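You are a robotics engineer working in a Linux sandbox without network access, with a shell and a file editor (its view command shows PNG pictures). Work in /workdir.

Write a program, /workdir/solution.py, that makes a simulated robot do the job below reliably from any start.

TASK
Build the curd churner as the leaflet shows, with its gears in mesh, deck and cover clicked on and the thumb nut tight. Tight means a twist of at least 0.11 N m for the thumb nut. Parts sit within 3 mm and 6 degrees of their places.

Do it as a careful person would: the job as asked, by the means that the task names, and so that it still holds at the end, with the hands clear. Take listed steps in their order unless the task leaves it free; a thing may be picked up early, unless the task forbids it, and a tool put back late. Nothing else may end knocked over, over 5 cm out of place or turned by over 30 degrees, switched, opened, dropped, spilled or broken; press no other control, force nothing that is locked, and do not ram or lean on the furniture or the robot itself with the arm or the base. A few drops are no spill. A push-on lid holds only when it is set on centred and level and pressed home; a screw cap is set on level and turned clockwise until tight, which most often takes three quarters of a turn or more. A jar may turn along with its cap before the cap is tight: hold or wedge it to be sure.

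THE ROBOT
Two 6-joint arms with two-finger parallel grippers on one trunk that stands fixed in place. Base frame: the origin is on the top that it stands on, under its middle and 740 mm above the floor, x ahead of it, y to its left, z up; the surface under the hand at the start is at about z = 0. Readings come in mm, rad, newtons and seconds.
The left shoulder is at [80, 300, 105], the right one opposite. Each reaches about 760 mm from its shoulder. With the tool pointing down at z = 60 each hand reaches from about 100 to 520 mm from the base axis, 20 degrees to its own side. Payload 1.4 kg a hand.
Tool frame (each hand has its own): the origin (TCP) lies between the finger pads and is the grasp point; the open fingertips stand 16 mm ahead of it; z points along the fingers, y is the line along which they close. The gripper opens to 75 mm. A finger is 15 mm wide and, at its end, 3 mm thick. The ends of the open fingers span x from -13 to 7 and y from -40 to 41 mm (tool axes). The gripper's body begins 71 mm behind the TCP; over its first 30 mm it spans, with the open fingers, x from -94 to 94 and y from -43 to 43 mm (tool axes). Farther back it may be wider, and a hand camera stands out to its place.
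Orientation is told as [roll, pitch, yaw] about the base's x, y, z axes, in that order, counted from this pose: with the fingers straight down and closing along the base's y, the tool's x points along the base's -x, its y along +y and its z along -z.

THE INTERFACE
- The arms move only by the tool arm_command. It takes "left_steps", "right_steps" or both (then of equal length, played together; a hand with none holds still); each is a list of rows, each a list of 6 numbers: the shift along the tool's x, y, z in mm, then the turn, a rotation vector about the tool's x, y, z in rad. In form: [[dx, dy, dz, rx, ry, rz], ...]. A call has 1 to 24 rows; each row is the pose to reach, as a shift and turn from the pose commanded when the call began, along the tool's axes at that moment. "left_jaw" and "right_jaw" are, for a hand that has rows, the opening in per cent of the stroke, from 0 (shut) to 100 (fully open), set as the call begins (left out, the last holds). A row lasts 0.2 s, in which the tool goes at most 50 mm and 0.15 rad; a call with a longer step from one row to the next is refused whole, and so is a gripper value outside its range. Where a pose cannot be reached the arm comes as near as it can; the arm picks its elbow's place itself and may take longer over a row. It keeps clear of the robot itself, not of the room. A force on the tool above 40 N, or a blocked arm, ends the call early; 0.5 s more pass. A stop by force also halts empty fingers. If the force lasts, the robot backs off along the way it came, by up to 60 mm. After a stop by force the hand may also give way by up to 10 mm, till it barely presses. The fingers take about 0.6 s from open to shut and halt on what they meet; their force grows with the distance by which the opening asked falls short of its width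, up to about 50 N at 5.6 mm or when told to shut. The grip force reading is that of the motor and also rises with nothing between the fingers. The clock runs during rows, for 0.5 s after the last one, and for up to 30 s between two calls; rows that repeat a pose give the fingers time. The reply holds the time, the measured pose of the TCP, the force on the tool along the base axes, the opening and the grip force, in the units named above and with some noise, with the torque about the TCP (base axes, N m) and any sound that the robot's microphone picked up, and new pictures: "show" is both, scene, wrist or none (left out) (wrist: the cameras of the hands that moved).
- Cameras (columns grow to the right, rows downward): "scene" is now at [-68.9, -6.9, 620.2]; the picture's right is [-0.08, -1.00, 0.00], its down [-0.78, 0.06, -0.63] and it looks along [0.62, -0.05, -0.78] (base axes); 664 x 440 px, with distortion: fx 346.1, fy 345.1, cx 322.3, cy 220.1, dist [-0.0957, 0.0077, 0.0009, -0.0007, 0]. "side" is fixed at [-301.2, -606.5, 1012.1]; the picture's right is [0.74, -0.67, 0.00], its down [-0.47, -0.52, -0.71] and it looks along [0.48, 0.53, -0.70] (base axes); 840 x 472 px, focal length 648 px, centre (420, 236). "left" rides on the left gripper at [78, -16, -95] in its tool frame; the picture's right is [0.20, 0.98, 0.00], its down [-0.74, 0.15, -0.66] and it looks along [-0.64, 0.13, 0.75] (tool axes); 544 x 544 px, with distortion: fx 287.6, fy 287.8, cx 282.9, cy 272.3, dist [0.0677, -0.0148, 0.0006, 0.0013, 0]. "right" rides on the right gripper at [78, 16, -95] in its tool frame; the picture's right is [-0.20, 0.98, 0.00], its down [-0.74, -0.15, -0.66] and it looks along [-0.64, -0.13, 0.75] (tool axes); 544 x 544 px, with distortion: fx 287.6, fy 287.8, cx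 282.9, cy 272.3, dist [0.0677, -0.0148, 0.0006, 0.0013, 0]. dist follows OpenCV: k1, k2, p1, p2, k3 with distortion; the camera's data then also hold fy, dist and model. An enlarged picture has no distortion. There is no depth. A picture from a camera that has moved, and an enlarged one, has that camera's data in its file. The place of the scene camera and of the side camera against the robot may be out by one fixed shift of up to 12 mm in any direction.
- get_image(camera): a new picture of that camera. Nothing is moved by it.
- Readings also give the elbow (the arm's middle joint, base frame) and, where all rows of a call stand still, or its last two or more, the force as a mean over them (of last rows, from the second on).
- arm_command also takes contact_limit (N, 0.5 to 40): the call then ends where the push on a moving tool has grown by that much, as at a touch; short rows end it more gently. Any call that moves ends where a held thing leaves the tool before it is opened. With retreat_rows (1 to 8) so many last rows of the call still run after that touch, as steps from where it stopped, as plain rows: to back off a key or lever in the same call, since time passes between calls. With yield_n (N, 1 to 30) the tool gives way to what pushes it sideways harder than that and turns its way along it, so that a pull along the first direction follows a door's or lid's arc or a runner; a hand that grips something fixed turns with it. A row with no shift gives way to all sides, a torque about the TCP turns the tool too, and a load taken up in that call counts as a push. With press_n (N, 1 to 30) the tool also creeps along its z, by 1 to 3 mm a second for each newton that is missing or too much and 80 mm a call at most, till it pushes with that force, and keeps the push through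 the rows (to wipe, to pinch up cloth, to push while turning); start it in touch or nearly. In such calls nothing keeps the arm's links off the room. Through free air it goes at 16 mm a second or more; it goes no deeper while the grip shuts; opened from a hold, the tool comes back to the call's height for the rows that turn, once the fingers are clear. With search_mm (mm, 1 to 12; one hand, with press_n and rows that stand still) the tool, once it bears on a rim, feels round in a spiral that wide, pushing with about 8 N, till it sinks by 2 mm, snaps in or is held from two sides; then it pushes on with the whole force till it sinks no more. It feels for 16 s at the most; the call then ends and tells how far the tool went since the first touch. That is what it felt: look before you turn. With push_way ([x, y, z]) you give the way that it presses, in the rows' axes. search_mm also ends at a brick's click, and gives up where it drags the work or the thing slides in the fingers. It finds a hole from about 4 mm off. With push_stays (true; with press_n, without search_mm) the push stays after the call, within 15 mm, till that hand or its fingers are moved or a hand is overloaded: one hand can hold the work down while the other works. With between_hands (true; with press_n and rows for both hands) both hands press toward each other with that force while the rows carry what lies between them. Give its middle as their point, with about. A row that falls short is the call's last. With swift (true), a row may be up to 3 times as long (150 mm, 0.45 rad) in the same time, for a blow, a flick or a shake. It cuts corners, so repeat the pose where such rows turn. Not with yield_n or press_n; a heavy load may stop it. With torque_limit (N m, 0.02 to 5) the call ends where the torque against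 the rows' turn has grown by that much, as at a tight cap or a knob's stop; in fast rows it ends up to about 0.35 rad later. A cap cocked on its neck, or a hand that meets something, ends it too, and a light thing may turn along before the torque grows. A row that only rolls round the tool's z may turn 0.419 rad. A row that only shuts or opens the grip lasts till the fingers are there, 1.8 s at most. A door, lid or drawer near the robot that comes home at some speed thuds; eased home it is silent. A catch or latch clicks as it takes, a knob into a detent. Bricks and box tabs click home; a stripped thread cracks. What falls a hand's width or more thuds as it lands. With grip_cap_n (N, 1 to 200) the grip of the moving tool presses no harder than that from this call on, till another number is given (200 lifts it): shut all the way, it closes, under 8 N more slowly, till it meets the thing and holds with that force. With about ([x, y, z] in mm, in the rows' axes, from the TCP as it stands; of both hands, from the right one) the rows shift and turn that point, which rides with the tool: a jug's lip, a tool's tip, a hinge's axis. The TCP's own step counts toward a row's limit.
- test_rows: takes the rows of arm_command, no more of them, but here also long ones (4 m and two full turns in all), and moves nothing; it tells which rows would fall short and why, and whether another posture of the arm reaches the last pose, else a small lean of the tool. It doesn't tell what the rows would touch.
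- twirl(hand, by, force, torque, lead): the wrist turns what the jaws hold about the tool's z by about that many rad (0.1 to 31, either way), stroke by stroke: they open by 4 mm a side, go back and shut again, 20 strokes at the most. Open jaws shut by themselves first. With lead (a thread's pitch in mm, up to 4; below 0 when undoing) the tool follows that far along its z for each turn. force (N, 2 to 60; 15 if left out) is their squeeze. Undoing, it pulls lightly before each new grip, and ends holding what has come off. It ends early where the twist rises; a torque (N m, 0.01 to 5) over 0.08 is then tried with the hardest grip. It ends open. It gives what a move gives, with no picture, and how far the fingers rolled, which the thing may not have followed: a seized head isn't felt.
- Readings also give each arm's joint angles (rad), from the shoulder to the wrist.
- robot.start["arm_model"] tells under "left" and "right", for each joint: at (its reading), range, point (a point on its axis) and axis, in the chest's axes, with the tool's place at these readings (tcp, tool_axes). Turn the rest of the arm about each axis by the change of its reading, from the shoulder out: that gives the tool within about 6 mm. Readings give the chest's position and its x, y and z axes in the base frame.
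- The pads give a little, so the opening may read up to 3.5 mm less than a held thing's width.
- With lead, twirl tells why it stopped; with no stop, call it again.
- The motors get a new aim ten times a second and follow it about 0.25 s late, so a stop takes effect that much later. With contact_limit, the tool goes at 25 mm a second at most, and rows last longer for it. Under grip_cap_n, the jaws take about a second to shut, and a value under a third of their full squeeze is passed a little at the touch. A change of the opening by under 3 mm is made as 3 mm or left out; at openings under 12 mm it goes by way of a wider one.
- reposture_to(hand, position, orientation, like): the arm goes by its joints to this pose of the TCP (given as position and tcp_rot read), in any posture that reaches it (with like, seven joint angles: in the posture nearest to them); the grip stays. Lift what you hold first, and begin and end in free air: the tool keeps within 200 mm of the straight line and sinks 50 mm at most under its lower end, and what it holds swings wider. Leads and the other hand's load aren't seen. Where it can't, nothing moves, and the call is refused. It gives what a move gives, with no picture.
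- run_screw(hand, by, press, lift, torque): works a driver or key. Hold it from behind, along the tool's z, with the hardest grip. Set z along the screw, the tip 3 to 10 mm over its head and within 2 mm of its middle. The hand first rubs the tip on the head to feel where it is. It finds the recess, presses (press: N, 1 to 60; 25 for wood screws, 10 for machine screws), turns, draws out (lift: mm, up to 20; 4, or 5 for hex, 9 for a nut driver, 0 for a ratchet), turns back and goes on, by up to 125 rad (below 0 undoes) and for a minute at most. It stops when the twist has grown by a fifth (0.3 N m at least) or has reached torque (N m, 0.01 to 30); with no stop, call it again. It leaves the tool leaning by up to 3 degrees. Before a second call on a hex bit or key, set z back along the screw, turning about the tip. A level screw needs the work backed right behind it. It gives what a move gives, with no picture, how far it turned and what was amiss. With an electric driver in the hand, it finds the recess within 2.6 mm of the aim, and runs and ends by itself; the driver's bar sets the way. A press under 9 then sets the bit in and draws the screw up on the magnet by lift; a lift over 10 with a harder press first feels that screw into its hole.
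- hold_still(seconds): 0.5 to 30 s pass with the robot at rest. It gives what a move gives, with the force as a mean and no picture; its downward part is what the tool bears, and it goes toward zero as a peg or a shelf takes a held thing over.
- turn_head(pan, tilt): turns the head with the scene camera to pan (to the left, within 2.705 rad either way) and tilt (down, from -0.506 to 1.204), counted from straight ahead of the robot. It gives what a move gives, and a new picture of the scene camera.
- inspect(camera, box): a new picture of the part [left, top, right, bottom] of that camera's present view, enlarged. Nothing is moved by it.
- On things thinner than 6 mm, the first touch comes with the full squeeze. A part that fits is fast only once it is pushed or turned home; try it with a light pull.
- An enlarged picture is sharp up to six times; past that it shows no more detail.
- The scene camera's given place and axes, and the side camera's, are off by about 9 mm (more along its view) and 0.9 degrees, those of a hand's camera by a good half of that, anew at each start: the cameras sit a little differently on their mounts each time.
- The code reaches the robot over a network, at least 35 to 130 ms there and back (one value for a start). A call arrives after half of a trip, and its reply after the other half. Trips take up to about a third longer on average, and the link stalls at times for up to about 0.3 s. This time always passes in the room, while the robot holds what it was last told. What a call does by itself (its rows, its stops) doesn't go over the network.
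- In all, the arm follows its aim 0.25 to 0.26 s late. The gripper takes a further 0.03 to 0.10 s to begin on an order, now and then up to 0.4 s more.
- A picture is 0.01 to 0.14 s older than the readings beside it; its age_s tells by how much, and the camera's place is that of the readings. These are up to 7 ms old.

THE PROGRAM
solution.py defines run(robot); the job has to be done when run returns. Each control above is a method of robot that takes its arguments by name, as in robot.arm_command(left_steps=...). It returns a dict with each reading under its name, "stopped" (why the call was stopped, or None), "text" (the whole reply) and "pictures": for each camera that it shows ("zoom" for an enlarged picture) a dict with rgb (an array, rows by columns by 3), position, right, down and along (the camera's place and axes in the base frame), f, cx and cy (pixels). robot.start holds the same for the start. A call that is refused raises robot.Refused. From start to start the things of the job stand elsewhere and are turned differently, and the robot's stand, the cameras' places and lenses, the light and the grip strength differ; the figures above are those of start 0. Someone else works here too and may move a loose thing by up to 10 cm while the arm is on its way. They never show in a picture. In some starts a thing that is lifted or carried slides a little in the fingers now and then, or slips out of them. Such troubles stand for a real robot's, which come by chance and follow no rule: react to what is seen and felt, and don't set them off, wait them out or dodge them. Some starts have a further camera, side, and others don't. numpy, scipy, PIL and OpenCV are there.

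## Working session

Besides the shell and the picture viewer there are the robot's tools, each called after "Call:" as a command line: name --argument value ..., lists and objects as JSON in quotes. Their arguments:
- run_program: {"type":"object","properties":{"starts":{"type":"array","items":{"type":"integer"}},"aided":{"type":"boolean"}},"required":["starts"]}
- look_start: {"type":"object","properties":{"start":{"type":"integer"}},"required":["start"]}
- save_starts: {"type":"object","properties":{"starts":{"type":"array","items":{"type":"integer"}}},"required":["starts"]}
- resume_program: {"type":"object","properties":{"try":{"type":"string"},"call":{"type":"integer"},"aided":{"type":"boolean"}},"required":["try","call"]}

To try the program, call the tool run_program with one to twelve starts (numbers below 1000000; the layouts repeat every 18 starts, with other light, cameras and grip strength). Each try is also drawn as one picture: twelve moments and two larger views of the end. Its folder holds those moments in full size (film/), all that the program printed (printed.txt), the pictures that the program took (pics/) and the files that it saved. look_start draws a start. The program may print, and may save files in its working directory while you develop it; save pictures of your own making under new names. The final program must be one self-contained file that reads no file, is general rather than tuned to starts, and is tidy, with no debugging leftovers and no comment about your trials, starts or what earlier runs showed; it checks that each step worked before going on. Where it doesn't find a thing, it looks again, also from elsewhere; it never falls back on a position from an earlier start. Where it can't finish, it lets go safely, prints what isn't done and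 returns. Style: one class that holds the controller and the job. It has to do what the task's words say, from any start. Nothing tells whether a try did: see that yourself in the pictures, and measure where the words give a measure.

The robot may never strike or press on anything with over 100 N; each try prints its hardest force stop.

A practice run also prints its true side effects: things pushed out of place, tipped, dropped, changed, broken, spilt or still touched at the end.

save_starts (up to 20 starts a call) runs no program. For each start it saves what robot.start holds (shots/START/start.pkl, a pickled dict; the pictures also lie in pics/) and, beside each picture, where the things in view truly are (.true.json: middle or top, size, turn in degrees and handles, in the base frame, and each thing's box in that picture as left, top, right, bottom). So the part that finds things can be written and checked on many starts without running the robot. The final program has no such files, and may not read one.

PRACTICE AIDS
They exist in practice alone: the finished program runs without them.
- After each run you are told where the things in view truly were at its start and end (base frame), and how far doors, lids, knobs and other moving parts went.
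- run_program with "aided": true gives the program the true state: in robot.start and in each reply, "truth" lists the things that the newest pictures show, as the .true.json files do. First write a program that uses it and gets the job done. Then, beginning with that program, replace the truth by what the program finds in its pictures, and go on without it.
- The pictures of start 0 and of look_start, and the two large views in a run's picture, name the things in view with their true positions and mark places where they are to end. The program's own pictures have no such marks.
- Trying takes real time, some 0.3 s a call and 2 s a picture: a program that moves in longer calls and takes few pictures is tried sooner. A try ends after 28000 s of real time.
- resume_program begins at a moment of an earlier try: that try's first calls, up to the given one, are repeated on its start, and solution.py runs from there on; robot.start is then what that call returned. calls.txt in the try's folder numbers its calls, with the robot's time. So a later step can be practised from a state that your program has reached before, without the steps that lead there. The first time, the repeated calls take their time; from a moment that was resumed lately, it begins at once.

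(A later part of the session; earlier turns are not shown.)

```bash
cd /workdir && cat job.py | sed -n 1,420p
```

```text
from plan import *

FINE = (2.5, 2, 1.5, 1, 0.8, 0.6, 0.5, 0.4, 0.4)
SOUGHT = (DECK, JAR, BIG_GEAR, CRANK, COVER, NUT, SMALL_GEAR, BEATER)
LOOKOUTS = ((340, 260, -1.2), (300, 330, 0.2), (270, 200, 1.2), (215, 130, -1.5), (250, 250, -1.7))  # x, y, yaw
THREAD = 6.0  # mm that the nut runs down its post, one a turn
TIGHT = 0.36  # N m, as read; the wrist's own friction makes up to 0.15 of that
PLAY_OF_CRANK = 0.04  # rad by which the crank trails the fingers that lead it
TROUBLES = (RuntimeError, ValueError, IndexError, cv2.error)  # a step that went wrong, or a fit with nothing to go on


def gate(height, mouth=(0, 0, 0), radius=0.0, tilt=0.0, aside=0.0, twist=0.0):
    """A place, so high above its seat, where a part has to find its way onto something.

    Where no chamfer leads it, the hole at mouth (part's frame) is offered tilted and a little aside, so that
    its low edge catches and centres it. With twist, the part is turned to and fro till it drops (degrees)."""
    return Record(height=height, mouth=np.array(mouth, float), radius=radius, tilt=np.radians(tilt), aside=aside,
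                  twist=np.radians(twist))


def step(kind, place, over, gates, yaws=(0,), stray=0, droop=0):
    """A step of the leaflet, in the jar's frame.

    over: the height above its seat at which the part is free to move sideways; yaws: how it may be turned there;
    stray, droop: how far it may turn by itself once it is let go, and how far its weight then tilts it (degrees)."""
    return Record(kind=kind, place=place, over=over, gates=gates, yaws=np.radians(yaws), stray=np.radians(stray),
                  droop=np.radians(droop), clicks=kind is DECK or kind is COVER, part=None, seat=None)


def leaflet():
    """The steps in their order. The yaws are those at which the gears' teeth fall between each other."""
    sides = [(pin, phase + np.arange(0, 360, 30)) for pin, phase in zip(PINS, (17.24, 12.76))]
    return [*(step(BEATER, (*pin, 7), 69, [gate(14)], yaws, 45) for pin, yaws in sides),
            step(DECK, (0, 0, 64.1), 33, [gate(19.6), gate(5.5, (0, 0, 0), 62, 1.8, 1.8)]),
            *(step(SMALL_GEAR, (*pin, 74.6), 24, [gate(15.5, twist=10)], yaws, 15) for pin, yaws in sides),
            step(BIG_GEAR, (*POST, 74.6), 62, [gate(55.5), gate(45.5), gate(8, twist=3)],
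                 np.array([0, 4, 9, 13, 17, 22]) * 360 / 26, 30),
            step(COVER, (0, 0, 89.8), 48,
                 [gate(25.6), gate(14.8, (*POST, 4.4), 9, 6.5, 0.9), gate(4.4, (*POST, 0), twist=1.2)]),
            step(CRANK, (*POST, 109.05), 28, [gate(10.8, (0, 0, 0), 8, 8, 0.9, 4)], stray=25, droop=2.8),
            step(NUT, (*POST, 126.4), 12, [gate(3.7)], np.arange(0, 360, 15))]


def read_pose(reply, hand):
    return frame(reply[hand + '_position'], Rotation.from_euler('xyz', reply[hand + '_tcp_rot']).as_matrix() @ DOWN)


class Churner:
    """Builds the churner. Poses are 4 x 4 matrices in mm, in a base frame that is set right by the work board."""

    def __init__(self, robot):
        self.robot, self.reply, self.heard = robot, robot.start, ''
        self.arms = [new_arm(robot.start, hand) for hand in ('left', 'right')]
        self.lenses = dict(robot.start['pictures'])
        for arm in self.arms:
            arm.ordered = read_pose(robot.start, arm.hand)
            arm.mount = inverse(arm.ordered) @ as_view(self.lenses[arm.hand]).read
            arm.joints, arm.sag, arm.stick = joints_for(arm, arm.ordered), np.zeros(6), STICTION.copy()
            arm.side, arm.held, arm.watching = np.sign(arm.points[0, 1]), None, 0
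        self.steps, self.loose, self.jar, self.board, self.tight = leaflet(), [], None, None, False
        self.heading, self.tried, self.refuted = np.zeros(3), [], []
        self.take(robot.start)

    # Moving the arms

    def ask(self, control, **arguments):
        try:
            return getattr(self.robot, control)(**arguments)
        except self.robot.Refused as refusal:
            raise RuntimeError('%s was refused: %s' % (control, refusal))

    def take(self, reply):
        """Take in the readings of a reply."""
        self.reply = reply
        self.heard += ''.join(line for line in reply['text'].split('\n') if line.startswith('heard'))
        if reply.get('stopped'): self.note('STOPPED', reply['stopped'][:90])  # dev
        if 'heard' in reply['text']: self.note([line for line in reply['text'].split('\n') if line.startswith('heard')][0])  # dev
        for arm in self.arms:
            joints = joints_for(arm, read_pose(reply, arm.hand))
            moved = np.where(np.abs(joints - arm.joints) > 0.003, joints - arm.joints, 0)
            arm.ways = np.where(moved != 0, np.sign(moved), arm.ways)
            forget(arm, np.linalg.norm(moved))
            arm.joints, arm.opening = joints, reply[arm.hand + '_opening']

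    def tool(self, arm):
        return true_tool(arm, arm.joints)

    def other(self, arm):
        return self.arms[arm is self.arms[0]]

    def reposture(self, arm, joints):
        """Give the arm an absolute aim, so that its commanded pose is known."""
        goal = chain(arm, np.clip(joints, *(arm.limits + [[0.04], [-0.04]])))[0]
        angles = Rotation.from_matrix(goal[:3, :3] @ DOWN).as_euler('xyz')
        self.take(self.ask('reposture_to', hand=arm.hand, position=goal[:3, 3].tolist(), orientation=angles.tolist()))
        arm.ordered = goal

    def drive(self, arm, aims, opening=None, **options):
        """Send the joints' aims as rows. Returns whether they ended at the torque asked; other stops are trouble."""
        if not np.isfinite(aims).all():
            raise RuntimeError('the %s hand cannot reach its goal' % arm.hand)
        poses, longest = [arm.ordered], np.array([45, 0.14]) * (2.5 if options.get('swift') else 1)
        for aim in aims:
            last, step = poses[-1], offset(chain(arm, np.clip(aim, *(arm.limits + [[0.04], [-0.04]])))[0], poses[-1])
            count = int((np.linalg.norm(step.reshape(2, 3), axis=1) / longest).max()) + 1
            poses += [nudged(last, step * part / count) for part in range(1, count + 1)]
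        if opening is not None:
            options[arm.hand + '_jaw'] = float(np.clip(opening / 0.75, 0, 100))
        for first in range(1, len(poses), 24):
            steps = [inverse(arm.ordered) @ pose for pose in poses[first:first + 24]]
            options[arm.hand + '_steps'] = [[*step[:3, 3].tolist(), *rotvec(step).tolist()] for step in steps]
            self.take(self.ask('arm_command', **options))
            arm.ordered, why = arm.ordered @ steps[-1], self.reply['stopped']
            if 'out of reach' in self.reply['text']:
                self.note('SHORT', [line for line in self.reply['text'].split('\n') if 'out of reach' in line][0][-110:])  # dev
                arm.ordered = read_pose(self.reply, arm.hand)
                self.reposture(arm, joints_for(arm, poses[first - 1]))
                raise RuntimeError('the %s hand does not get through' % arm.hand)
            if why:
                arm.ordered = read_pose(self.reply, arm.hand)
                self.reposture(arm, arm.joints + arm.sag)
                if 'torque grew' in why:
                    return True
                raise RuntimeError(why)
        return False

    def follow(self, arm, path, free=True, pushes=0, **options):
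        """Lead the joints' readings along a path, making up for their sag and friction; pushes add to the aims."""
        wanted, ways, aims = arm.joints, np.zeros(6), []
        for joints in path:
            moving = ~(np.abs(joints - wanted) < 0.0012)
            ways = np.where(moving, np.sign(joints - wanted), ways)
            wanted = np.where(moving, joints, wanted)
            aims.append(wanted + arm.sag + ways * arm.stick)
        stopped = self.drive(arm, np.array(aims) + pushes, **options)
        if free:
            short = np.clip(wanted - arm.joints, -0.012, 0.012) * np.abs(ways)
            arm.sag = np.clip(arm.sag + 0.3 * short, -0.05, 0.05)
            arm.stick = np.clip(arm.stick + 0.12 * short * ways, 0.4 * STICTION, 3 * STICTION)
        return stopped

    def swing(self, arm, goal, **options):
        """Move all joints evenly to their goal, easing in and out."""
        count = int(np.abs((goal - arm.joints) * [1, 1, 1, 0.8, 0.7, 0.6]).max() / 0.055) + 4
        parts = (1 - np.cos(np.linspace(0, np.pi, count + 1)[1:])) / 2
        self.follow(arm, arm.joints + np.outer(parts, goal - arm.joints), **options)

    def glide(self, arm, goal, pace=8.0, **options):
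        """Move the tool straight to its true goal, by about so many mm a row, leaning where the wrist needs it."""
        start = self.tool(arm)
        step = offset(goal, start)
        count = int(max(np.linalg.norm(step[:3]), 150 * np.linalg.norm(step[3:])) / pace) + 2
        tools = between(arm, start, goal, np.sin(np.linspace(0, np.pi / 2, count + 1)[1:]))
        self.follow(arm, readings_for(arm, tools, arm.joints), **options)

    def home_in(self, arm, goal, point, allowed=(0.5, 0.5, 1.2, 0.01, 0.01, 0.012), tries=4):
        """Bring the tool to its goal, judged at a point in the tool's frame, by moving as few joints as serve."""
        for _ in range(tries):
            miss = offset(goal @ frame(point), self.tool(arm) @ frame(point)) / allowed
            if np.abs(miss).max() < 1:
                break
            tool, points, axes = chain(arm, arm.joints)
            slopes = (np.c_[np.cross(axes, carry(tool, point) - points), axes] / allowed).T
            choices = []
            for code in range(1, 64):
                used = slopes * (code >> np.arange(6) & 1)
                step = np.linalg.solve(used.T @ used + 1e-6 * np.eye(6), used.T @ miss)
                if not (np.abs(step[used.any(0)]) < 0.0013).any():
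                    choices.append((np.sum((miss - used @ step) ** 2) + np.sum((0.0018 * used) ** 2), code, step))
            if choices:
                self.follow(arm, [arm.joints + min(choices)[2]] * 2)

    def route(self, arm, start, goal, opening):
        """The lowest clear way between two poses, as the two raised poses between which the joints move evenly."""
        load = carry(arm.grip, skin(arm.held.kind)) if arm.held else np.zeros((0, 3))
        balls = np.r_[hand_balls(arm, opening), finger_balls(opening / 2), finger_balls(0),
                      np.c_[load, np.full(len(load), 2)]]
        things = self.obstacles(arm.held) + [self.board] + [body(UNKNOWN, self.board.pose)] * bool(self.missing())
        best = Record(gap=3, ends=None)
        for room, height in product((35, 70, 8), np.arange(min(start[2, 3], goal[2, 3]), 320, 10)):
            ends = np.array([aloft(arm, pose, height, opening, room) for pose in (start, goal)])
            first, last = readings_for(arm, ends, arm.joints)
            if np.isfinite(last - first).all():
                path = np.linspace(first, last, int(np.abs(last - first).max() / 0.03) + 2)
                tools = [true_tool(arm, joints) for joints in path]
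                for pose, end in zip((start, goal), ends):
                    if np.linalg.norm((end - pose)[:2, 3]) > 1:
                        tools += list(between(arm, pose, end, np.linspace(0.1, 0.9, 9)))
                gap = min(clearance(np.array(tools), balls, things).min(), self_gap(arm, path, opening, load).min() + 8)
                if gap > best.gap + 0.1:
                    best = Record(gap=gap, ends=ends)
                if gap > 14:
                    break
        if best.ends is None:
            raise RuntimeError('there is no clear way for the %s hand' % arm.hand)
        if best.gap < 14: self.note('ROUTE', best.gap)  # dev
        return best.ends

    def travel(self, arm, goal, opening=None):
        """Go up as far as needed, across, and down to a goal."""
        start, arm.watching = self.tool(arm), 0
        first, last = self.route(arm, start, goal, max(arm.opening, opening or 0))
        if np.linalg.norm(offset(first, start)[:3]) > 1:
            self.glide(arm, first, 12)
        self.swing(arm, readings_for(arm, last, arm.joints), opening=opening)
        if np.linalg.norm(offset(last, goal)[:3]) > 1:
            self.glide(arm, goal, 10)

    def park(self, arm):
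        """Take a hand out of the way and out of sight."""
        rest = joints_for(arm, pointing([-20, 600 * arm.side, 230], 1.83 * arm.side, 0.45))
        if np.abs(arm.joints - rest).max() > 0.1:
            if self.board is None:
                self.swing(arm, rest)
            else:
                self.travel(arm, true_tool(arm, rest))

    def watch(self, arm, away=230):
        """Bring a free hand to where its camera sees the jar from the side, at least so far away."""
        if arm.watching < away:
            place = self.jar.pose[:3, 3] + [0, away * arm.side, 160]
            self.travel(arm, eased(arm, pointing(place, -arm.side * np.pi / 2, 0.45)), 75)
            arm.watching = away

    def jaws(self, arm, opening):
        self.drive(arm, [joints_for(arm, arm.ordered)] * 4, opening=opening)

    def press(self, arm, force, point):
        """Push straight down through a point with so many newtons, and ease off again."""
        lead = force * lead_for_push(arm, arm.joints, point)
        lead += arm.stick * np.clip(lead / arm.stick, -1, 1)
        rest = arm.joints + arm.sag
        self.drive(arm, rest + np.outer([0.2, 0.4, 0.6, 0.8, 1, 1], lead))
        self.note('press', force, self.reply[arm.hand + '_contact_force'])  # dev
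        self.drive(arm, rest + np.outer([0.6, 0.3, 0.1], lead))
        forget(arm, force / 20)

    # Seeing

    def enlarge(self, camera, box):
        """An enlarged picture of a box, given in shares of the camera's view."""
        size = np.tile(self.lenses[camera]['rgb'].shape[1::-1], 2)
        return self.ask('inspect', camera=camera, box=np.round(box * size).astype(int).tolist())['pictures']['zoom']

    def zoom(self, camera, sights, margin):
        """An enlarged picture around some lines of sight (camera axes), with a margin in radians."""
        lens = self.lenses[camera]
        size = np.array(lens['rgb'].shape[1::-1])
        matrix = np.array([[lens['f'], 0, lens['cx']], [0, lens.get('fy', lens['f']), lens['cy']], [0, 0, 1]])
        flat = np.clip(sights[:, :2] / np.maximum(sights[:, 2:], 1e-3), -1.3, 1.3)
        pixels = cv2.projectPoints(np.c_[flat, np.ones(len(flat))], np.zeros(3), np.zeros(3), matrix,
                                   np.array(lens.get('dist', np.zeros(5)), float))[0][:, 0]
        low, high = (pixels.min(0) - margin * lens['f']) / size, (pixels.max(0) + margin * lens['f']) / size
        half = np.clip((high - low).max(), 1 / 6, 1) / 2
        centre = np.clip((low + high) / 2, half, 1 - half)
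        return self.enlarge(camera, np.r_[centre - half, centre + half])

    def mosaic(self, camera, lefts, tops, share, focal):
        boxes = [np.array([left, top, left + share, top + share]) for top in tops for left in lefts]
        return stitched([self.enlarge(camera, box) for box in boxes], focal)

    def panorama(self):
        """A sharp view of the whole work top."""
        return as_view(self.mosaic('scene', np.linspace(0, 0.7, 4), (0.29, 0.53), 0.3, 1100), self.head)

    def scene_view(self, things):
        points = np.concatenate([carry(thing.pose, thing.shape.points) for thing in things])
        return as_view(self.zoom('scene', carry(inverse(self.head.pose), points), 0.03), self.head)

    def hand_view(self, arm, thing, rig=None, margin=0.04):
        """A hand's view of a thing; its camera stands fixed unless a rig is given."""
        rig = rig or rig_at(self.tool(arm) @ true_mount(arm))
        doubt = 0 if rig.info is None else np.trace(np.linalg.inv(rig.info)[3:, 3:]) ** 0.5
        sights = carry(inverse(rig.pose) @ thing.pose, thing.kind.hull)
        return as_view(self.zoom(arm.hand, sights, margin + 2 * doubt), rig)

    def hand_rig(self, arm):
        """The hand's camera, as loose as the arm's errors are in doubt."""
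        forget(arm, 0.05)
        camera, slopes = camera_slopes(arm, arm.joints)
        return rig_at(camera, np.linalg.inv(slopes @ arm.doubt @ slopes.T), slopes=slopes)

    def things(self, *but):
        churner = [self.jar] + [step.part for step in self.steps if step.part] if self.jar else []
        return [thing for thing in churner + self.loose + self.pegs if not any(thing is other for other in but)]

    def obstacles(self, *but):
        backdrop = body(BACKDROP, self.board.pose @ frame((0, 160, -BOARD_TOP), turn(-X * 0.5)))
        return self.things(*but) + [body(STOCK, self.board.pose), backdrop]

    def blinds(self, *but):
        """All that may hide something: the things, and the robot itself."""
        hands = [blind(shape, self.tool(arm)) for arm in self.arms
                 for shape in (fingers(arm.opening, FINGER), HOUSING, BRACKET)]
        return self.things(*but) + hands + [blind(limbs(arm)) for arm in self.arms]

    def casing(self):
        """The jar with what is clicked onto it, as one kind of thing."""
        parts = [body(JAR, frame())] + [body(step.kind, step.seat) for step in self.steps if step.part and step.clicks]
        shape = merged(parts, frame())
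        return Record(**{**vars(JAR), 'shape': shape, 'hull': shape.points, 'mark': (0, 0, 45 if parts[1:] else 6)})

    def place_jar(self, pose):
        self.jar, self.heading = body(JAR, levelled(pose, BOARD_TOP)), pose[:3, 0]
        for step in self.steps:
            if step.part:
                step.part.pose = self.jar.pose @ step.seat

    def missing(self):
        """The kinds of the things whose places are not known, one for each thing."""
        counts = [sum(step.kind is kind and not step.part for step in self.steps) + (kind is JAR and not self.jar)
                  - sum(thing.kind is kind for thing in self.loose) for kind in SOUGHT]
        return [kind for kind, count in zip(SOUGHT, counts) for _ in range(count)]

    def get_bearings(self):
        """Turn the head to the work, and set its camera right by the board. Returns its view of the work top."""
        for pan, tilt in ((0.08, 0.98), (0.15, 0.95), (0.0, 1.01)):
            self.take(self.ask('turn_head', pan=pan, tilt=tilt))
            self.lenses['scene'], self.head = self.reply['pictures']['scene'], None
            view = self.panorama()
            self.head, seen = loosen(view.rig, 12, 0.9), sight_board(view)
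            board = loosen(body(BOARD, levelled(view.read @ seen, BOARD_TOP)), [200, 200, 0.01], [0.001, 0.001, 20])
            self.head.pose = board.pose @ inverse(seen)
            settle([view], [board], (3, 3, 3, 2.5, 2, 2, 1.5, 1, 1))
            self.note('board', agreement(view, board)[0], offset(self.head.pose, view.read) * [1, 1, 1, 57, 57, 57])  # dev
            if agreement(view, board)[0] > 0.25:
                self.board, self.head.info, board.info = board, None, None
                self.pegs = [body(PEG, board.pose @ frame((*peg, 0))) for peg in PEGS]
                return view
        raise RuntimeError('the work board is not seen')

    def survey(self, view, fallen):
        """Seek the missing things in a view of the work top; after trouble, also as they may lie after a fall."""
        masks, free = colour_masks(view, self.board), work_area(view)
        for sought in self.missing():
            blinds = self.blinds(*self.pegs)
            for part in blinds:
                free &= 1 - cv2.dilate(silhouette(view, part), np.ones((7, 7)))
            looks = self.casing() if sought is JAR else sought
            mask = masks[sought.colour] & free
            refuted = [thing for thing in self.refuted if thing.kind is sought]
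            share, thing = best_candidate(view, looks, mask, self.board, self.loose, refuted, blinds, fallen)
            self.note('found', sought.name, share, *([] if thing is None else [middle(thing), np.degrees(tilt_of(thing.pose))]))  # dev
            if share < sought.sure + (0 if view.rig is self.head else 0.08):
                continue
            if sought is JAR:
                self.place_jar(thing.pose @ spin(Z * np.pi * (thing.pose[:3, 0] @ self.heading < 0)))
            else:
                self.loose.append(thing)
        self.show([view], self.things(), 'survey', 0)  # dev

    def search(self):
        """Seek what the head does not see with the hands' cameras."""
        for (x, y, yaw), arm in product(LOOKOUTS, self.arms):
            if self.missing() and arm.held is None:
                self.travel(arm, eased(arm, pointing([x, y * arm.side, 190], yaw * arm.side)), 75)
                self.find_arm(arm)
                picture = self.mosaic(arm.hand, (0, 0.45), (0, 0.45), 0.55, 520)
                self.survey(as_view(picture, rig_at(self.tool(arm) @ true_mount(arm))), True)
                self.park(arm)
        if not self.jar:
            raise RuntimeError('the jar is not found')

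    def find_fingers(self, arm):
        """Learn how the hand's camera sits on the hand from where it sees the open fingers."""
        mount, slopes = true_mount(arm), np.eye(len(arm.errors))[MOUNT]
        rig = rig_at(mount, np.linalg.inv(arm.doubt[MOUNT, MOUNT]))
        tips, sight = body(kind('fingers', fingers(75), []), frame()), unit(TIP * Z - mount[:3, 3])
        view = as_view(self.zoom(arm.hand, carry(inverse(mount), fingers(75, FINGER[3:]).points), 0.1), rig)
        seen = matches(view, tips, [frame(sight * depth) for depth in range(-16, 17, 4)], 16, (), 0.8)
        share = place_camera(view, tips, seen[:5], FINE)
        self.show([view], [tips], 'fingers', offset(rig.pose, mount) * [1, 1, 1, 57, 57, 57])  # dev
        if share > 0.5:
            learn(arm, slopes, offset(rig.pose, mount), rig.doubt)
        return share > 0.5

    def find_arm(self, arm):
        """Learn an arm's errors from where its camera sees everything on the board."""
        world = body(kind('world', merged([self.board, *self.things()], self.board.pose), []), self.board.pose)
        world.kind.hull, rig = JAR.hull, self.hand_rig(arm)
        view = as_view(self.enlarge(arm.hand, np.array([0, 0, 1, 1])), rig)
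        hand = [blind(fingers(arm.opening, FINGER), self.tool(arm))]
        draws = np.random.default_rng(0).normal(size=(30, 6)) @ np.linalg.cholesky(np.linalg.inv(rig.info)).T
        poses = [rig.guess @ inverse(nudged(rig.guess, draw)) @ world.pose for draw in [np.zeros(6), *draws]]
        seen = matches(view, world, poses, 35, hand, 3)
        share = place_camera(view, world, seen[:5], (10, 8, 6, 5, 4, 3, *FINE[:6]), riders=hand)
        hand = [blind(hand[0].shape, rig.pose @ inverse(true_mount(arm)))]
        settle([view], [loosen(world, 0.7, 0.15)], FINE[3:], hand)
        self.show([view], [world], 'world', offset(rig.pose, rig.guess) * [1, 1, 1, 57, 57, 57], hand)  # dev
        if share > 0.55:
            learn(arm, rig.slopes, offset(rig.pose, rig.guess), rig.doubt)
        return share > 0.55

    def get_ready(self):
        """Clear the view, find everything, and learn how each arm differs from its readings."""
        for arm in self.arms:
            for x, y in ((380, 300), (300, 500), (150, 550)):
                yaw = np.arctan2((y - 300) * arm.side, x - 80)
                self.reposture(arm, joints_for(arm, pointing([x, y * arm.side, 175], yaw, 0.3)))
                self.jaws(arm, 75)
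                if self.find_fingers(arm):
                    break
            else:
                raise RuntimeError('the %s hand does not see its fingers' % arm.hand)
            self.park(arm)
        self.survey(self.get_bearings(), False)
        centre = (self.jar or self.board).pose[:3, 3]
        for arm in self.arms:
            way, seen = unit((centre - arm.points[0]) * [1, 1, 0]), 0
            for back, height, yaw in ((60, 170, 0), (60, 140, 0.8), (60, 140, -0.8), (120, 170, -0.4), (120, 170, 0.4),
                                      (170, 150, 0)):
                if seen < 3:
                    tool = pointing(centre - back * way + height * Z, np.arctan2(way[1], way[0]) + yaw, 0.2)
                    self.swing(arm, readings_for(arm, eased(arm, tool), arm.joints))
                    seen += self.find_arm(arm)
            if not seen:
                raise RuntimeError('the %s hand does not find its place' % arm.hand)
            self.park(arm)
        self.search()
```

```bash
cd /workdir && cat job.py | sed -n 420,720p
```

```text
    def check_grip(self, arm):
        """Measure how the held thing sits between the fingers. Returns it."""
        thing, tool = arm.held, self.tool(arm)
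        if arm.opening < arm.width - 5:
            raise RuntimeError('the %s has slipped out of the hand' % thing.kind.name)
        pinch, axis = carry(arm.grip, arm.pinch), arm.grip[:3, 2]
        thing.pose = tool @ frame(-pinch[1] * Y) @ spin(np.cross(axis, unit(axis * [1, 0, 1])), pinch) @ arm.grip
        across, axis = tool[:3, 1], thing.pose[:3, 2]
        site = frame(carry(thing.pose, arm.pinch), np.c_[np.cross(across, axis), across, axis])
        expected, blinds, fits = thing.pose, self.blinds(thing), []
        for reach, slide, angles in ((6, 2, np.linspace(-0.12, 0.12, 5)), (18, 8, np.linspace(-0.48, 0.48, 13))):
            thing.pose = expected
            loosen(thing, [slide, 0.25, slide], [0.5, 2 * slide, 5], site)
            view = self.hand_view(arm, thing, margin=reach / 150)
            poses = [site @ spin(Y * angle) @ inverse(site) @ expected for angle in angles]
            seen = matches(view, thing, poses, reach, blinds, 0.6)[:slide // 2]
            fits.append((place_thing(view, thing, seen, FINE, blinds), thing.pose, thing.doubt))
            if fits[-1][0] > 0.52:
                break
        share, thing.pose, thing.doubt = max(fits, key=lambda fit: fit[0])
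        if thing.kind is SMALL_GEAR:
            self.note('alias', [100 * support([view], body(thing.kind, thing.pose @ alias), blinds) for alias in [frame(), *thing.kind.aliases]])  # dev
            resolve_aliases([view], thing, FINE[3:], blinds)
        thing.info = None
        self.record([arm], [view], None, (), [thing], blinds)  # dev
        self.show([view], [thing], 'grip', offset(inverse(tool) @ thing.pose, arm.grip) * [1, 1, 1, 57, 57, 57], blinds)  # dev
        if share < 0.35:
            thing.pose, arm.chances = expected, 0
            raise RuntimeError('the %s is not seen in the hand' % thing.kind.name)
        arm.grip = inverse(tool) @ thing.pose
        return thing

    def look(self, arms, thing, parts=(), reach=8):
        """Measure a resting thing, made of the given parts, and what the first hand holds; learn the arms' errors."""
        held = [self.check_grip(arms[0])] if arms[0].held else []
        blinds, flat = self.blinds(thing, *parts), tilt_of(thing.pose) < 0.03 and thing.pose[2, 3] < BOARD_TOP + 3
        floor = BOARD_TOP * (thing.pose[2, 3] > BOARD_TOP / 2)
        before = thing.pose = levelled(thing.pose, floor) if flat else thing.pose
        loosen(thing, [2, 2, 0.1 if flat else 1.5], [0.05, 0.05, 3] if flat else 5, frame(middle(thing)))
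        turns = [spin(Z * angle, middle(thing)) for angle in (0, -0.06, 0.06)]
        scene = self.scene_view([thing, *held])
        share = place_thing(scene, thing, [before], FINE[3:], blinds)
        if share < 0.65:
            seen = matches(scene, thing, [pose @ before for pose in turns], reach, blinds)
            share = place_thing(scene, thing, [thing.pose, *seen], FINE[2:], blinds)
        if share < 0.4 or agreement(scene, thing, blinds)[1] < 25:
            thing.pose, share = before, 0
        views, fixed = [self.hand_view(arm, thing, self.hand_rig(arm)) for arm in arms], body(thing.kind, thing.pose)
        rigs, covered = [view.rig for view in views], any(part.kind is DECK for part in held)
        for view in views[covered:]:
            seen = matches(view, fixed, [pose @ fixed.pose for pose in turns], reach, blinds, 0.8)
            place_camera(view, fixed, [fixed.pose, *seen[:2]], FINE[2:], blinds)
        for part in held:
            if covered:
                outside = [Record(**{**vars(view), 'rig': rig_at(view.rig.pose)}) for view in [scene, *views[1:]]]
                seen = loosen(body(part.kind, part.pose), 3, 1)
                settle(outside, [seen], (5, 4, 3, *FINE[:5]), self.blinds(part))
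                rigs[0].pose = seen.pose @ inverse(part.pose) @ rigs[0].guess
            part.info, part.rides = np.linalg.inv(part.doubt), rigs[0]
            part.guess, part.pose = part.pose, rigs[0].pose @ inverse(rigs[0].guess) @ part.pose
        views += [scene] if held or share else []
        settle(views, [thing, *held], FINE[2:], blinds)
        if thing.kind.aliases:
            resolve_aliases(views, thing, FINE[3:], blinds)
        self.record(arms, views, thing, parts, held, blinds)  # dev
        self.show(views, [thing, *held], 'look', np.r_[offset(rigs[0].pose, rigs[0].guess) * [1, 1, 1, 57, 57, 57], offset(thing.pose, before)[[0, 1, 2, 5]] * [1, 1, 1, 57]], blinds)  # dev
        for part in (thing, *held):
            part.info = part.rides = None
        if support(views, thing, blinds) < 0.38:
            self.refuted.append(body(thing.kind, before))
            raise RuntimeError('the %s is not where it was' % thing.kind.name)
        for arm, rig in zip(arms, rigs):
            learn(arm, rig.slopes, offset(rig.pose, rig.guess), rig.doubt)
        for part in held:
            arms[0].grip = inverse(self.tool(arms[0])) @ part.pose

    def look_at_jar(self, arm):
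        whole, other = body(self.casing(), self.jar.pose), self.other(arm)
        parts = [self.jar] + [step.part for step in self.steps if step.part and step.clicks]
        self.look([arm, other] if other.watching else [arm], whole, parts)
        self.place_jar(whole.pose)

    def check_seat(self, arm, step):
        """Measure how a step's part sits on the churner, with the other hand watching.

        Returns how high it is above its seat, or None if it is not seen there."""
        self.look_at_jar(arm)
        seated, blinds = body(step.kind, self.jar.pose @ step.seat), self.blinds(step.part)
        views = [self.hand_view(each, seated, margin=0.08) for each in (arm, self.other(arm))]
        views.append(self.scene_view([seated]))
        turns = np.linspace(-step.stray, step.stray, 2 * int(step.stray / 0.06) + 1)
        guesses = sorted((body(step.kind, seated.pose @ spin(Z * angle) @ spin(Y * step.droop)) for angle in turns),
                         key=lambda guess: -support(views, guess, blinds))[:3]
        guesses += [body(step.kind, raised(seated.pose, gate.height)) for gate in step.gates]
        for guess in guesses:
            settle(views, [loosen(guess, [0.3, 0.3, 2], [0.3, 0.3, 3])], FINE, blinds)
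        shares = [support(views, guess, blinds) for guess in guesses]
        best = inverse(seated.pose) @ guesses[np.argmax(shares)].pose
        self.show(views, [guesses[np.argmax(shares)]], 'seat', np.r_[offset(best, frame()) * [1, 1, 1, 57, 57, 57], np.array(shares) * 100], blinds)  # dev
        if max(shares) < 0.35:
            return None
        step.seat = step.seat @ spin(Z * yaw_of(best))
        self.place_jar(self.jar.pose)
        return best[2, 3]

    def confirm(self, arm, step):
        """See that a part which was let go sits in its seat. Returns how high it is above that."""
        height = self.check_seat(arm, step)
        if height is None or height > 2.5:
            step.part, self.tight = None, False
            raise RuntimeError('the %s is not seen in its seat' % step.kind.name)
        return height

    # Planning

    def turned(self, step, yaws):
        """The poses of a step's part in its seat, turned by some angles."""
        return np.array([self.jar.pose @ frame(step.place, turn(Z * yaw)) for yaw in yaws])

    def seats(self, step):
        """The poses that a part may have in its seat, and what speaks against each."""
        yaws, costs = step.yaws, np.zeros(len(step.yaws))
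        if step.kind is SMALL_GEAR:
            beater = next(other for other in self.steps if other.place[:2] == step.place[:2])
            costs = 30 * np.abs(wrapped(yaws - yaw_of(beater.seat), np.pi / 2))
        if step.kind is CRANK:
            yaws = yaws + wrapped(yaw_of(self.step_of(BIG_GEAR).seat), np.pi / 3)
        return self.turned(step, yaws), costs

    def step_of(self, kind):
        return next(step for step in self.steps if step.kind is kind)

    def restings(self, thing):
        """Poses in which a thing may be let go on the board, the more upright the better, and their costs."""
        spots = carry(self.board.pose, [(x, y, 0) for x in range(-320, 321, 20) for y in range(-100, 101, 20)])
        others, tilt, goals, costs = self.obstacles(thing), tilt_of(thing.pose), [], []
        room, points = np.minimum(gaps(spots + 8 * Z, others), gaps(spots + 50 * Z, others) - 20), skin(thing.kind)
        leans = [(lean, 8 * lean) for lean in np.radians(np.arange(0, thing.kind.drop + 1, 15))]
        if tilt > 2.3:
            leans.append((tilt - 1.3, 20))
        if 0.8 < tilt < 2.6:
            leans.append((tilt, 40))
        for arm in self.arms:
            ways = (arm.points[0] - spots) * [1, 1, 0]
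            worth = 150 / np.clip(room, 1, 90) + ((np.linalg.norm(ways, axis=1) - 280) / 110) ** 2
            for _ in range(3):
                best = worth.argmin()
                for lean, cost in leans:
                    poses = resting_poses(thing, spots[best], lean)
                    averted = (1 - poses[:, :3, 2] @ unit(ways[best])) * (lean > 0.8)
                    crowded = np.array([gaps(carry(pose, points), others).min() < 8 for pose in poses])
                    goals.append(poses[~crowded])
                    costs.append((cost + worth[best] + 12 * averted)[~crowded])
                worth[np.linalg.norm(spots - spots[best], axis=1) < 70] = 1e3
        return np.concatenate(goals), np.concatenate(costs)

    def best_carry(self, thing, grips, goals, costs, lift, last):
        """The best arm and grip to carry a thing to one of some goals, if there is any.

        The last plan is favoured, and those that were tried in vain are shunned."""
        others, picks, plans = self.obstacles(thing), thing.pose @ grips.poses, []
        for arm in self.arms:
            picking = burden(arm, picks, grips.widths + 16, others, [thing, self.board], grips.costs)
            for tried in self.tried:
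                apart = np.linalg.norm((picks - tried.tool) * [0.7, 0.7, 0.7, 0.02], axis=(1, 2))
                if tried is last:
                    picking += 2 * apart + 8 * (arm is not last.arm)
                elif tried.arm is arm:
                    picking += 25 * np.exp(-4 * apart ** 2)
            slope, down = (goals[:, 2, :3] @ grips.poses[:, :3, axis].T for axis in (1, 2))
            goal, grip = np.nonzero(np.isfinite(picking) & (np.abs(slope) < 0.2) & (down < -0.45))
            places = goals[goal] @ grips.poses[grip]
            total = picking[grip] + costs[goal] + strain(arm, raised(places, lift))
            total = burden(arm, places, grips.widths[grip] + 8, others, [self.board], total)
            if np.isfinite(total).any():
                grip = grip[total.argmin()]
                plans.append(Record(cost=total.min(), arm=arm, thing=thing, grip=grips.poses[grip], tool=picks[grip],
                                    width=grips.widths[grip], pinch=grips.pinches[grip]))
        return min(plans, key=lambda plan: plan.cost, default=None)

    def plan(self, things, step, last=None):
        """The best way to carry one of some things into its seat; failing that, to where it can be taken better."""
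        for final in (True, False):
            plans = [self.best_carry(thing, grips_of(thing, True), *self.seats(step), step.over, last) if final else
                     self.best_carry(thing, grips_of(thing, False), *self.restings(thing), 30, last)
                     for thing in things if not final or tilt_of(thing.pose) < 0.8]
            if any(plans):
                return Record(**vars(min(filter(None, plans), key=lambda plan: plan.cost)), final=final)
        raise RuntimeError('there is no way to take the %s' % step.kind.name)

    def best_goal(self, arm, goals, costs, lift):
        """Of some poses for the held thing, the one that suits the arm best."""
        tools = goals @ inverse(arm.grip)
        costs = burden(arm, tools, np.full(len(tools), arm.width + 8), self.obstacles(arm.held), [self.board],
                       costs + strain(arm, raised(tools, lift)))
        if not np.isfinite(costs).any():
            arm.chances = 0
            raise RuntimeError('the %s cannot be put in place as it is held' % arm.held.kind.name)
        return goals[costs.argmin()]

    # Handling the parts

    def fetch(self, step):
        """Take up a part for a step. Returns the arm that holds it."""
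        things = [thing for thing in self.loose if thing.kind is step.kind]
        if not things:
            raise RuntimeError('the %s is not found' % step.kind.name)
        plan = self.plan(things, step)
        thing, self.heard = plan.thing, ''
        for _ in range(3):
            self.note('STEP', step.kind.name, plan.arm.hand, plan.final, plan.cost, plan.width, np.degrees(tilt_of(plan.grip @ spin(X * np.pi))))  # dev
            last, other = plan, self.other(plan.arm)
            self.tried.append(plan)
            if not other.watching or other.side * (thing.pose[1, 3] - self.jar.pose[1, 3]) > -40:
                self.park(other)
            self.travel(plan.arm, above(plan.tool, thing), plan.width + 16)
            self.look([plan.arm], thing)
            plan = self.plan([thing], step, last)
            turned = np.linalg.norm(offset(plan.tool, last.tool)[3:])
            if plan.arm is last.arm and plan.width == last.width and turned < 0.4:
                break
        else:
            raise RuntimeError('no grip on the %s settles' % thing.kind.name)
        arm = plan.arm
        self.glide(arm, above(plan.tool, thing))
        self.glide(arm, raised(plan.tool, 4))
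        self.look([arm], thing)
        tool = min((thing.pose @ alias @ plan.grip for alias in [frame(), *thing.kind.aliases]),
                   key=lambda tool: np.linalg.norm(offset(tool, plan.tool)[3:]))
        pinch = carry(inverse(plan.grip), plan.pinch)
        self.home_in(arm, tool, pinch, (0.8, 0.8, 0.8, 0.02, 0.02, 0.03))
        self.jaws(arm, 0)
        self.note('gripped', arm.opening, plan.width)  # dev
        if abs(arm.opening + 1.5 - plan.width) > 3.5:
            raise RuntimeError('the fingers have missed the %s' % thing.kind.name)
        arm.held, arm.grip, arm.width = thing, inverse(self.tool(arm)) @ thing.pose, plan.width
        arm.pinch, arm.chances = carry(inverse(thing.pose) @ tool, pinch), 2 * plan.final
        self.tried, self.refuted = [], []
        self.glide(arm, raised(self.tool(arm), 20))
        self.check_grip(arm)
        return arm

    def release(self, arm, thing, opening):
        arm.held = None
        self.drive(arm, [arm.joints + arm.sag] * 4, opening=opening)
        self.glide(arm, above(self.tool(arm), thing))

    def set_down(self, arm):
        """Put the held thing on a free spot of the board, as upright as the arm can."""
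        thing = arm.held
        thing.pose = self.tool(arm) @ arm.grip
        goal = self.best_goal(arm, *self.restings(thing), 30)
        self.note('SETDOWN', goal[:3, 3], np.degrees(tilt_of(goal)))  # dev
        self.park(self.other(arm))
        self.travel(arm, raised(goal, 25) @ inverse(arm.grip))
        self.glide(arm, raised(goal, 4) @ inverse(arm.grip))
        self.glide(arm, raised(goal, -2.5) @ inverse(arm.grip), 2, free=False)
        thing.pose = goal
        self.release(arm, thing, arm.width + 16)
        if tilt_of(goal) > 0.1:
            self.take_stock()

    def offered(self, arm, step, height, mouth=(0, 0, 0), aside=0.0, tilt=0.0, yaw=0.0):
        """The tool's pose that holds a part over its seat: shifted and tilted toward the arm, and turned."""
        part = raised(self.jar.pose @ step.seat, height)
        centre = carry(part, mouth)
        inward = unit((arm.points[0] - centre) * [1, 1, 0])
        return (frame(aside * inward) @ spin(tilt * np.cross(Z, inward), centre) @ spin(yaw * Z, centre) @ part
                @ inverse(arm.grip))

    def height(self, arm, step):
        """How high the held part is over its seat."""
        self.note('off', offset(self.tool(arm) @ arm.grip, self.jar.pose @ step.seat) * [1, 1, 1, 57, 57, 57])  # dev
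        return (self.tool(arm) @ arm.grip)[2, 3] - (self.jar.pose @ step.seat)[2, 3]

    def line_up(self, arm, step, gate):
        """Bring the held part just over a gate, by looking and correcting."""
        def goal():
            height = gate.height + 2.5 + gate.radius * gate.tilt
            return self.offered(arm, step, height, gate.mouth, gate.aside, gate.tilt)

        self.glide(arm, raised(goal(), 1), 5)
        for _ in range(3):
            self.look_at_jar(arm)
            mouth = carry(arm.grip, gate.mouth)
            miss = np.linalg.norm((carry(goal(), mouth) - carry(self.tool(arm), mouth))[:2])
            self.home_in(arm, goal(), mouth)
            self.height(arm, step)  # dev
            if miss < 3:
                break

    def feel(self, arm, step, gate, rows):
        """Lead the held part at a gate. A row is its height over the gate, its shift toward the arm, the shares of
        the gate's tilt and twist, and the forces downward and away from the arm."""
        tools = [self.offered(arm, step, max(gate.height + height, -0.5), gate.mouth, aside, tilt * gate.tilt,
                              twist * gate.twist) for height, aside, tilt, twist, _, _ in rows]
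        mouth = carry(self.tool(arm) @ arm.grip, gate.mouth)
        outward = unit((mouth - arm.points[0]) * [1, 1, 0])
        pushes = [lead_for_push(arm, arm.joints, mouth, away * outward - down * Z) for *_, down, away in rows]
        self.follow(arm, readings_for(arm, np.array(tools), arm.joints), False, np.array(pushes))
```

```bash
cd /workdir && cat job.py | sed -n 720,995p
```

```text
        self.follow(arm, readings_for(arm, np.array(tools), arm.joints), False, np.array(pushes))

    def enter(self, arm, step, gate):
        """Lower the held part through a gate under a light push."""
        dip, parts = gate.radius * gate.tilt, np.linspace(0.2, 1, 5)
        rows = [(height, gate.aside, 1, 0, down, 0)
                for height, down in ((dip + 1, 0), (dip - 0.5, 0), (-1, 0.5), (-2, 1))]
        if gate.tilt:
            rows += [(-2 - part, gate.aside - (gate.aside + 3) * part, 1, 0, 2, 1.5 * part) for part in (*parts, 1)]
            rows += [(-3 - 2 * part, 1.5 * part - 3, 1 - part, 0, 2 + 2 * part, 1.5 - 0.75 * part) for part in parts]
        else:
            rows.append((-3.5, 0, 0, 0, 1.5, 0))
        self.feel(arm, step, gate, rows + [(-5, 0, 0, 0, 2, 0)])
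        if gate.twist and self.height(arm, step) > gate.height - 2.5:
            self.feel(arm, step, gate, [(-5, 0, 0, part, 2, 0) for part in (0.5, 1, 0.5, 0, -0.5, -1, -0.5, 0)])

    def push_home(self, arm, step):
        """Press the held part into its seat; one that clicks, ever harder till it does. Returns whether it is home."""
        self.glide(arm, self.offered(arm, step, -1), 2.5, free=False)
        for force in (23, 28, 33) if step.clicks else (3,):
            self.press(arm, force, (self.tool(arm) @ arm.grip)[:3, 3])
            if step.clicks and 'snap' in self.heard:
                return True
            if self.height(arm, step) > 2 + step.clicks:
                return False
        return not step.clicks

    def insert(self, arm, step):
        """Bring the held part into its seat; a click or the depth that it reaches tells that it is there."""
        step.seat = inverse(self.jar.pose) @ self.best_goal(arm, *self.seats(step), step.over)
        goal, other = self.offered(arm, step, step.over + 4), self.other(arm)
        away = 280 if other.side * (goal - self.jar.pose)[1, 3] > 40 else 230
        if other.watching:
            self.watch(other, away)
        self.travel(arm, goal)
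        self.watch(other, away)
        if step.over > step.gates[0].height + 15:
            self.look_at_jar(arm)
            self.glide(arm, self.offered(arm, step, step.over))
        gates, last = step.gates, step.gates[-1].height
        for _ in range(5 + len(gates)):
            self.snap()  # dev
            self.line_up(arm, step, gates[0])
            self.enter(arm, step, gates[0])
            through = self.height(arm, step) < max(last - 3, last / 2) or step.clicks and len(gates) == 1
            if through and self.push_home(arm, step):
                return
            gates = [gate for gate in step.gates if gate.height < self.height(arm, step) + 3] or step.gates[-1:]
        raise RuntimeError('the %s does not go in' % step.kind.name)

    def mount(self, step, part):
        """Count a part as being in its seat."""
        step.part, part.pose = part, self.jar.pose @ step.seat
        self.loose = [thing for thing in self.loose if thing is not part]

    def advance(self, step):
        """Carry a step's part once: into its seat, or to where it can be taken better."""
        arm = next((arm for arm in self.arms if arm.held), None) or self.fetch(step)
        if not arm.chances:
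            return self.set_down(arm)
        arm.chances -= 1
        self.insert(arm, step)
        self.mount(step, arm.held)
        if step.kind is NUT:
            arm.held = None
            return self.tighten(arm, step)
        if step.kind is CRANK:
            step.seat = frame(step.place)
            self.glide(arm, self.offered(arm, step, 0), 3, free=False)
        self.release(arm, step.part, arm.width + 8)
        if step.clicks:
            self.check_seat(arm, step)
        else:
            self.confirm(arm, step)
        if step.kind is COVER:
            self.check_seat(arm, self.step_of(BIG_GEAR))

    def holds_on_nut(self, arm, step):
        """The poses in which an arm can hold the nut on its post, in clockwise order."""
        centre = carry(self.jar.pose @ step.seat, 8 * Z)
        way = centre - arm.points[0]
        tools = np.array([pointing(centre, np.arctan2(way[1], way[0]) + yaw, 0.46) @ frame(Z * (5 - TIP))
                          for yaw in np.linspace(1.3, -1.3, 41)])
        return tools[np.isfinite(strain(arm, tools))]

    def wind(self, arm, tool, centre, angles, **options):
        """Turn the nut clockwise from a pose of the tool, pressing on it so that the jar stays.

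        Returns whether the turn was stopped, and the twist at its end."""
        tools = np.array([spin(-Z * angle, centre) @ tool for angle in angles])
        path = readings_for(arm, tools[:max(1, np.isfinite(strain(arm, tools)).cumprod().sum())], arm.joints)
        pushes = np.array([11 * lead_for_push(arm, joints, centre) for joints in path])
        return self.follow(arm, path, False, pushes, **options), self.reply[arm.hand + '_wrist_torque'][2]

    def stroke(self, arm, step):
        """Grip the nut and run it down as far as the wrist goes; where it resists, twist it. Returns if it is tight."""
        tool, centre = self.tool(arm), carry(self.jar.pose @ step.seat, 8 * Z)
        self.follow(arm, [arm.joints] * 5, False, np.outer([0, 0, 0, 6, 11], lead_for_push(arm, arm.joints, centre)),
                    opening=0)
        if abs(arm.opening - 24.6) > 1.5:
            raise RuntimeError('the fingers have missed the thumb nut')
        stopped, twist = self.wind(arm, tool, centre, np.arange(1, 22) * 0.125, torque_limit=0.15)
        turns = wrapped(yaw_of(tool @ inverse(self.tool(arm))) - 1) / (2 * np.pi) + 1 / (2 * np.pi)
        step.seat[2, 3] = max(step.seat[2, 3] - turns, step.place[2] - THREAD)
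        self.note('stroke', turns, step.seat[2, 3], stopped, twist, self.tool(arm)[2, 3], arm.opening)  # dev
        if stopped or twist > 0.2:
            tool = self.tool(arm)
            for count in range(1, 9):
                twist = self.wind(arm, tool, centre, 0.03 * (count + np.array([-0.5, 0, 0, 0])))[1]
                self.note('twist', twist)  # dev
                if twist > TIGHT or count > 1 and twist < 0.17:
                    break
        return twist > TIGHT

    def tighten(self, arm, step):
        """Turn the nut, which is between the fingers, stroke by stroke till it is tight."""
        for count in range(34):
            self.tight = self.stroke(arm, step)
            if self.tight:
                self.drive(arm, [arm.joints + arm.sag] * 2)
                self.release(arm, step.part, 38)
                return self.check_nut(arm, step)
            tools = self.holds_on_nut(arm, step)
            nearest = np.linalg.norm(tools - self.tool(arm), axis=(1, 2)).argmin()
            tools = tools[np.linspace(nearest, 0, nearest // 4 + 2).round().astype(int)]
            self.follow(arm, [arm.joints, *readings_for(arm, tools, arm.joints)], opening=38, swift=True)
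            if count % 5 == 1:
                self.check_nut(arm, step)
                self.glide(arm, self.holds_on_nut(arm, step)[0])
        raise RuntimeError('the thumb nut does not get tight')

    def check_nut(self, arm, step):
        """See how far the nut has come down its post."""
        height = self.confirm(arm, step)
        step.seat = raised(step.seat, height)
        if self.tight and step.seat[2, 3] > step.place[2] - THREAD + 2:
            self.tight = False
            raise RuntimeError('the thumb nut is stuck above its seat')

    def return_to_nut(self, step):
        arm = max(self.arms, key=lambda arm: len(self.holds_on_nut(arm, step)))
        self.travel(arm, above(self.holds_on_nut(arm, step)[0], step.part), 38)
        self.watch(self.other(arm))
        self.check_nut(arm, step)
        self.glide(arm, self.holds_on_nut(arm, step)[0])
        self.tighten(arm, step)

    def find_knob(self, step):
        """Roughly how the crank is turned: where on its round the head sees the most orange."""
        yaws = np.radians(np.arange(-180, 180, 2))
        poses = self.turned(step, yaws)
        view = self.scene_view([body(CRANK, pose) for pose in poses[::10]])
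        blur = 5 * view.f / np.linalg.norm(self.jar.pose[:3, 3] - view.rig.pose[:3, 3])
        columns, rows = np.clip(project(view, (poses @ [*CRANK.mark, 1])[:, :3]), 0, view.size - 1).astype(int).T
        return yaws[cv2.GaussianBlur(view.tone[..., 1], (0, 0), blur)[rows, columns].argmax()]

    def lead_crank(self, step, goal):
        """Take the crank by its knob and lead it round to an angle."""
        grips = grips_of(step.part, True)
        grips.costs[grips.pinches[:, 0] == 0] = np.inf
        plan = self.best_carry(step.part, grips, self.turned(step, [goal]), np.zeros(1), 20, None)
        if not plan:
            raise RuntimeError('there is no way to take the crank by its knob')
        arm = plan.arm
        self.park(self.other(arm))
        self.travel(arm, above(plan.tool, step.part), plan.width + 16)
        self.look_at_jar(arm)
        self.glide(arm, step.part.pose @ plan.grip)
        self.home_in(arm, step.part.pose @ plan.grip, carry(inverse(plan.grip), plan.pinch))
        self.jaws(arm, 0)
        arc = np.linspace(yaw_of(step.seat), goal, int(abs(goal - yaw_of(step.seat)) / 0.035) + 3)
        self.follow(arm, readings_for(arm, self.turned(step, [*arc, goal]) @ plan.grip, arm.joints), False)
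        step.seat = frame(step.place, turn(Z * goal))
        self.place_jar(self.jar.pose)
        self.release(arm, step.part, plan.width + 8)

    def point_crank(self):
        """The crank turns freely; see that it still points as the leaflet shows, or bring it back."""
        step = self.step_of(CRANK)
        for _ in range(7):
            for arm in self.arms:
                self.watch(arm)
            step.seat = frame(step.place, turn(Z * self.find_knob(step)))
            self.note('knob', np.degrees(yaw_of(step.seat)))  # dev
            if self.check_seat(self.arms[0], step) is None:
                raise RuntimeError('the crank is not seen')
            astray = yaw_of(step.seat)
            self.note('crank', np.degrees(astray))  # dev
            if abs(astray) < 0.06:
                return
            self.lead_crank(step, astray - np.sign(astray) * min(abs(astray) + PLAY_OF_CRANK, 0.8))
        raise RuntimeError('the crank stays turned aside')

    # The job

    def take_stock(self, step=None):
        """Find the churner and the loose parts anew; the part of the given step may have stayed on the churner."""
        self.jar, self.loose = None, [arm.held for arm in self.arms if arm.held]
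        for arm in self.arms:
            self.park(arm)
            if arm.held:
                arm.held.pose = self.tool(arm) @ arm.grip
        self.survey(self.panorama(), True)
        if step and step.seat is not None and self.jar and any(kind is step.kind for kind in self.missing()):
            for arm in self.arms:
                self.watch(arm)
            height = self.check_seat(self.arms[0], step)
            if height is not None:
                self.loose.append(body(step.kind, raised(self.jar.pose @ step.seat, height)))
                if height < 2 and not step.clicks:
                    self.mount(step, self.loose[-1])
        self.search()

    def recover(self, step):
        """Let go of what is no longer carried, and see where everything is."""
        for arm in self.arms:
            if arm.held and step.clicks and 'snap' in self.heard:
                self.mount(step, arm.held)
                arm.held = None
            if not arm.held or arm.opening < arm.width - 5:
                arm.held = None
                self.jaws(arm, arm.opening + 14)
        self.take_stock(step)

    def carry_out(self, step):
        """Work at a step till it is done, picking up again after each trouble."""
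        troubled = False
        for _ in range(9):
            try:
                if troubled:
                    self.recover(step)
                    troubled = False
                self.snap()  # dev
                if not step.part:
                    self.advance(step)
                elif step.kind is NUT and not self.tight:
                    self.return_to_nut(step)
                if self.tight:
                    self.snap()  # dev
                    return self.point_crank()
                if step.part and step.kind is not NUT:
                    return
            except TROUBLES as trouble:
                print('Trying again: %s.' % trouble)
                self.note('TROUBLE', str(trouble)[:110] if type(trouble) is RuntimeError else self.trace())  # dev
                self.quota(step)  # dev
                troubled = True
        raise RuntimeError('too much went wrong at the %s' % ('crank' if self.tight else step.kind.name))

    def clear_away(self):
        """Put down what is held, and take the hands away."""
        for arm in self.arms:
            try:
                if arm.held and arm.opening > arm.width - 5:
                    self.set_down(arm)
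                else:
                    arm.held = None
                    self.jaws(arm, arm.opening + 14)
                self.park(arm)
            except TROUBLES as trouble:
                print('The %s hand stays where it is: %s.' % (arm.hand, trouble))

    def build(self):
        try:
            if self.board is None:  # dev
                self.get_ready()
            for step in self.steps:
                self.carry_out(step)
            print('The churner is built and its thumb nut is tight.')
        except TROUBLES as trouble:
            undone = [step.kind.name for step in self.steps if not step.part]
            undone += ['tightening the nut'] * (not self.tight)
            print('Giving up: %s. Not done: %s.' % (trouble, ', '.join(undone) or 'pointing the crank'))
        self.clear_away()
```

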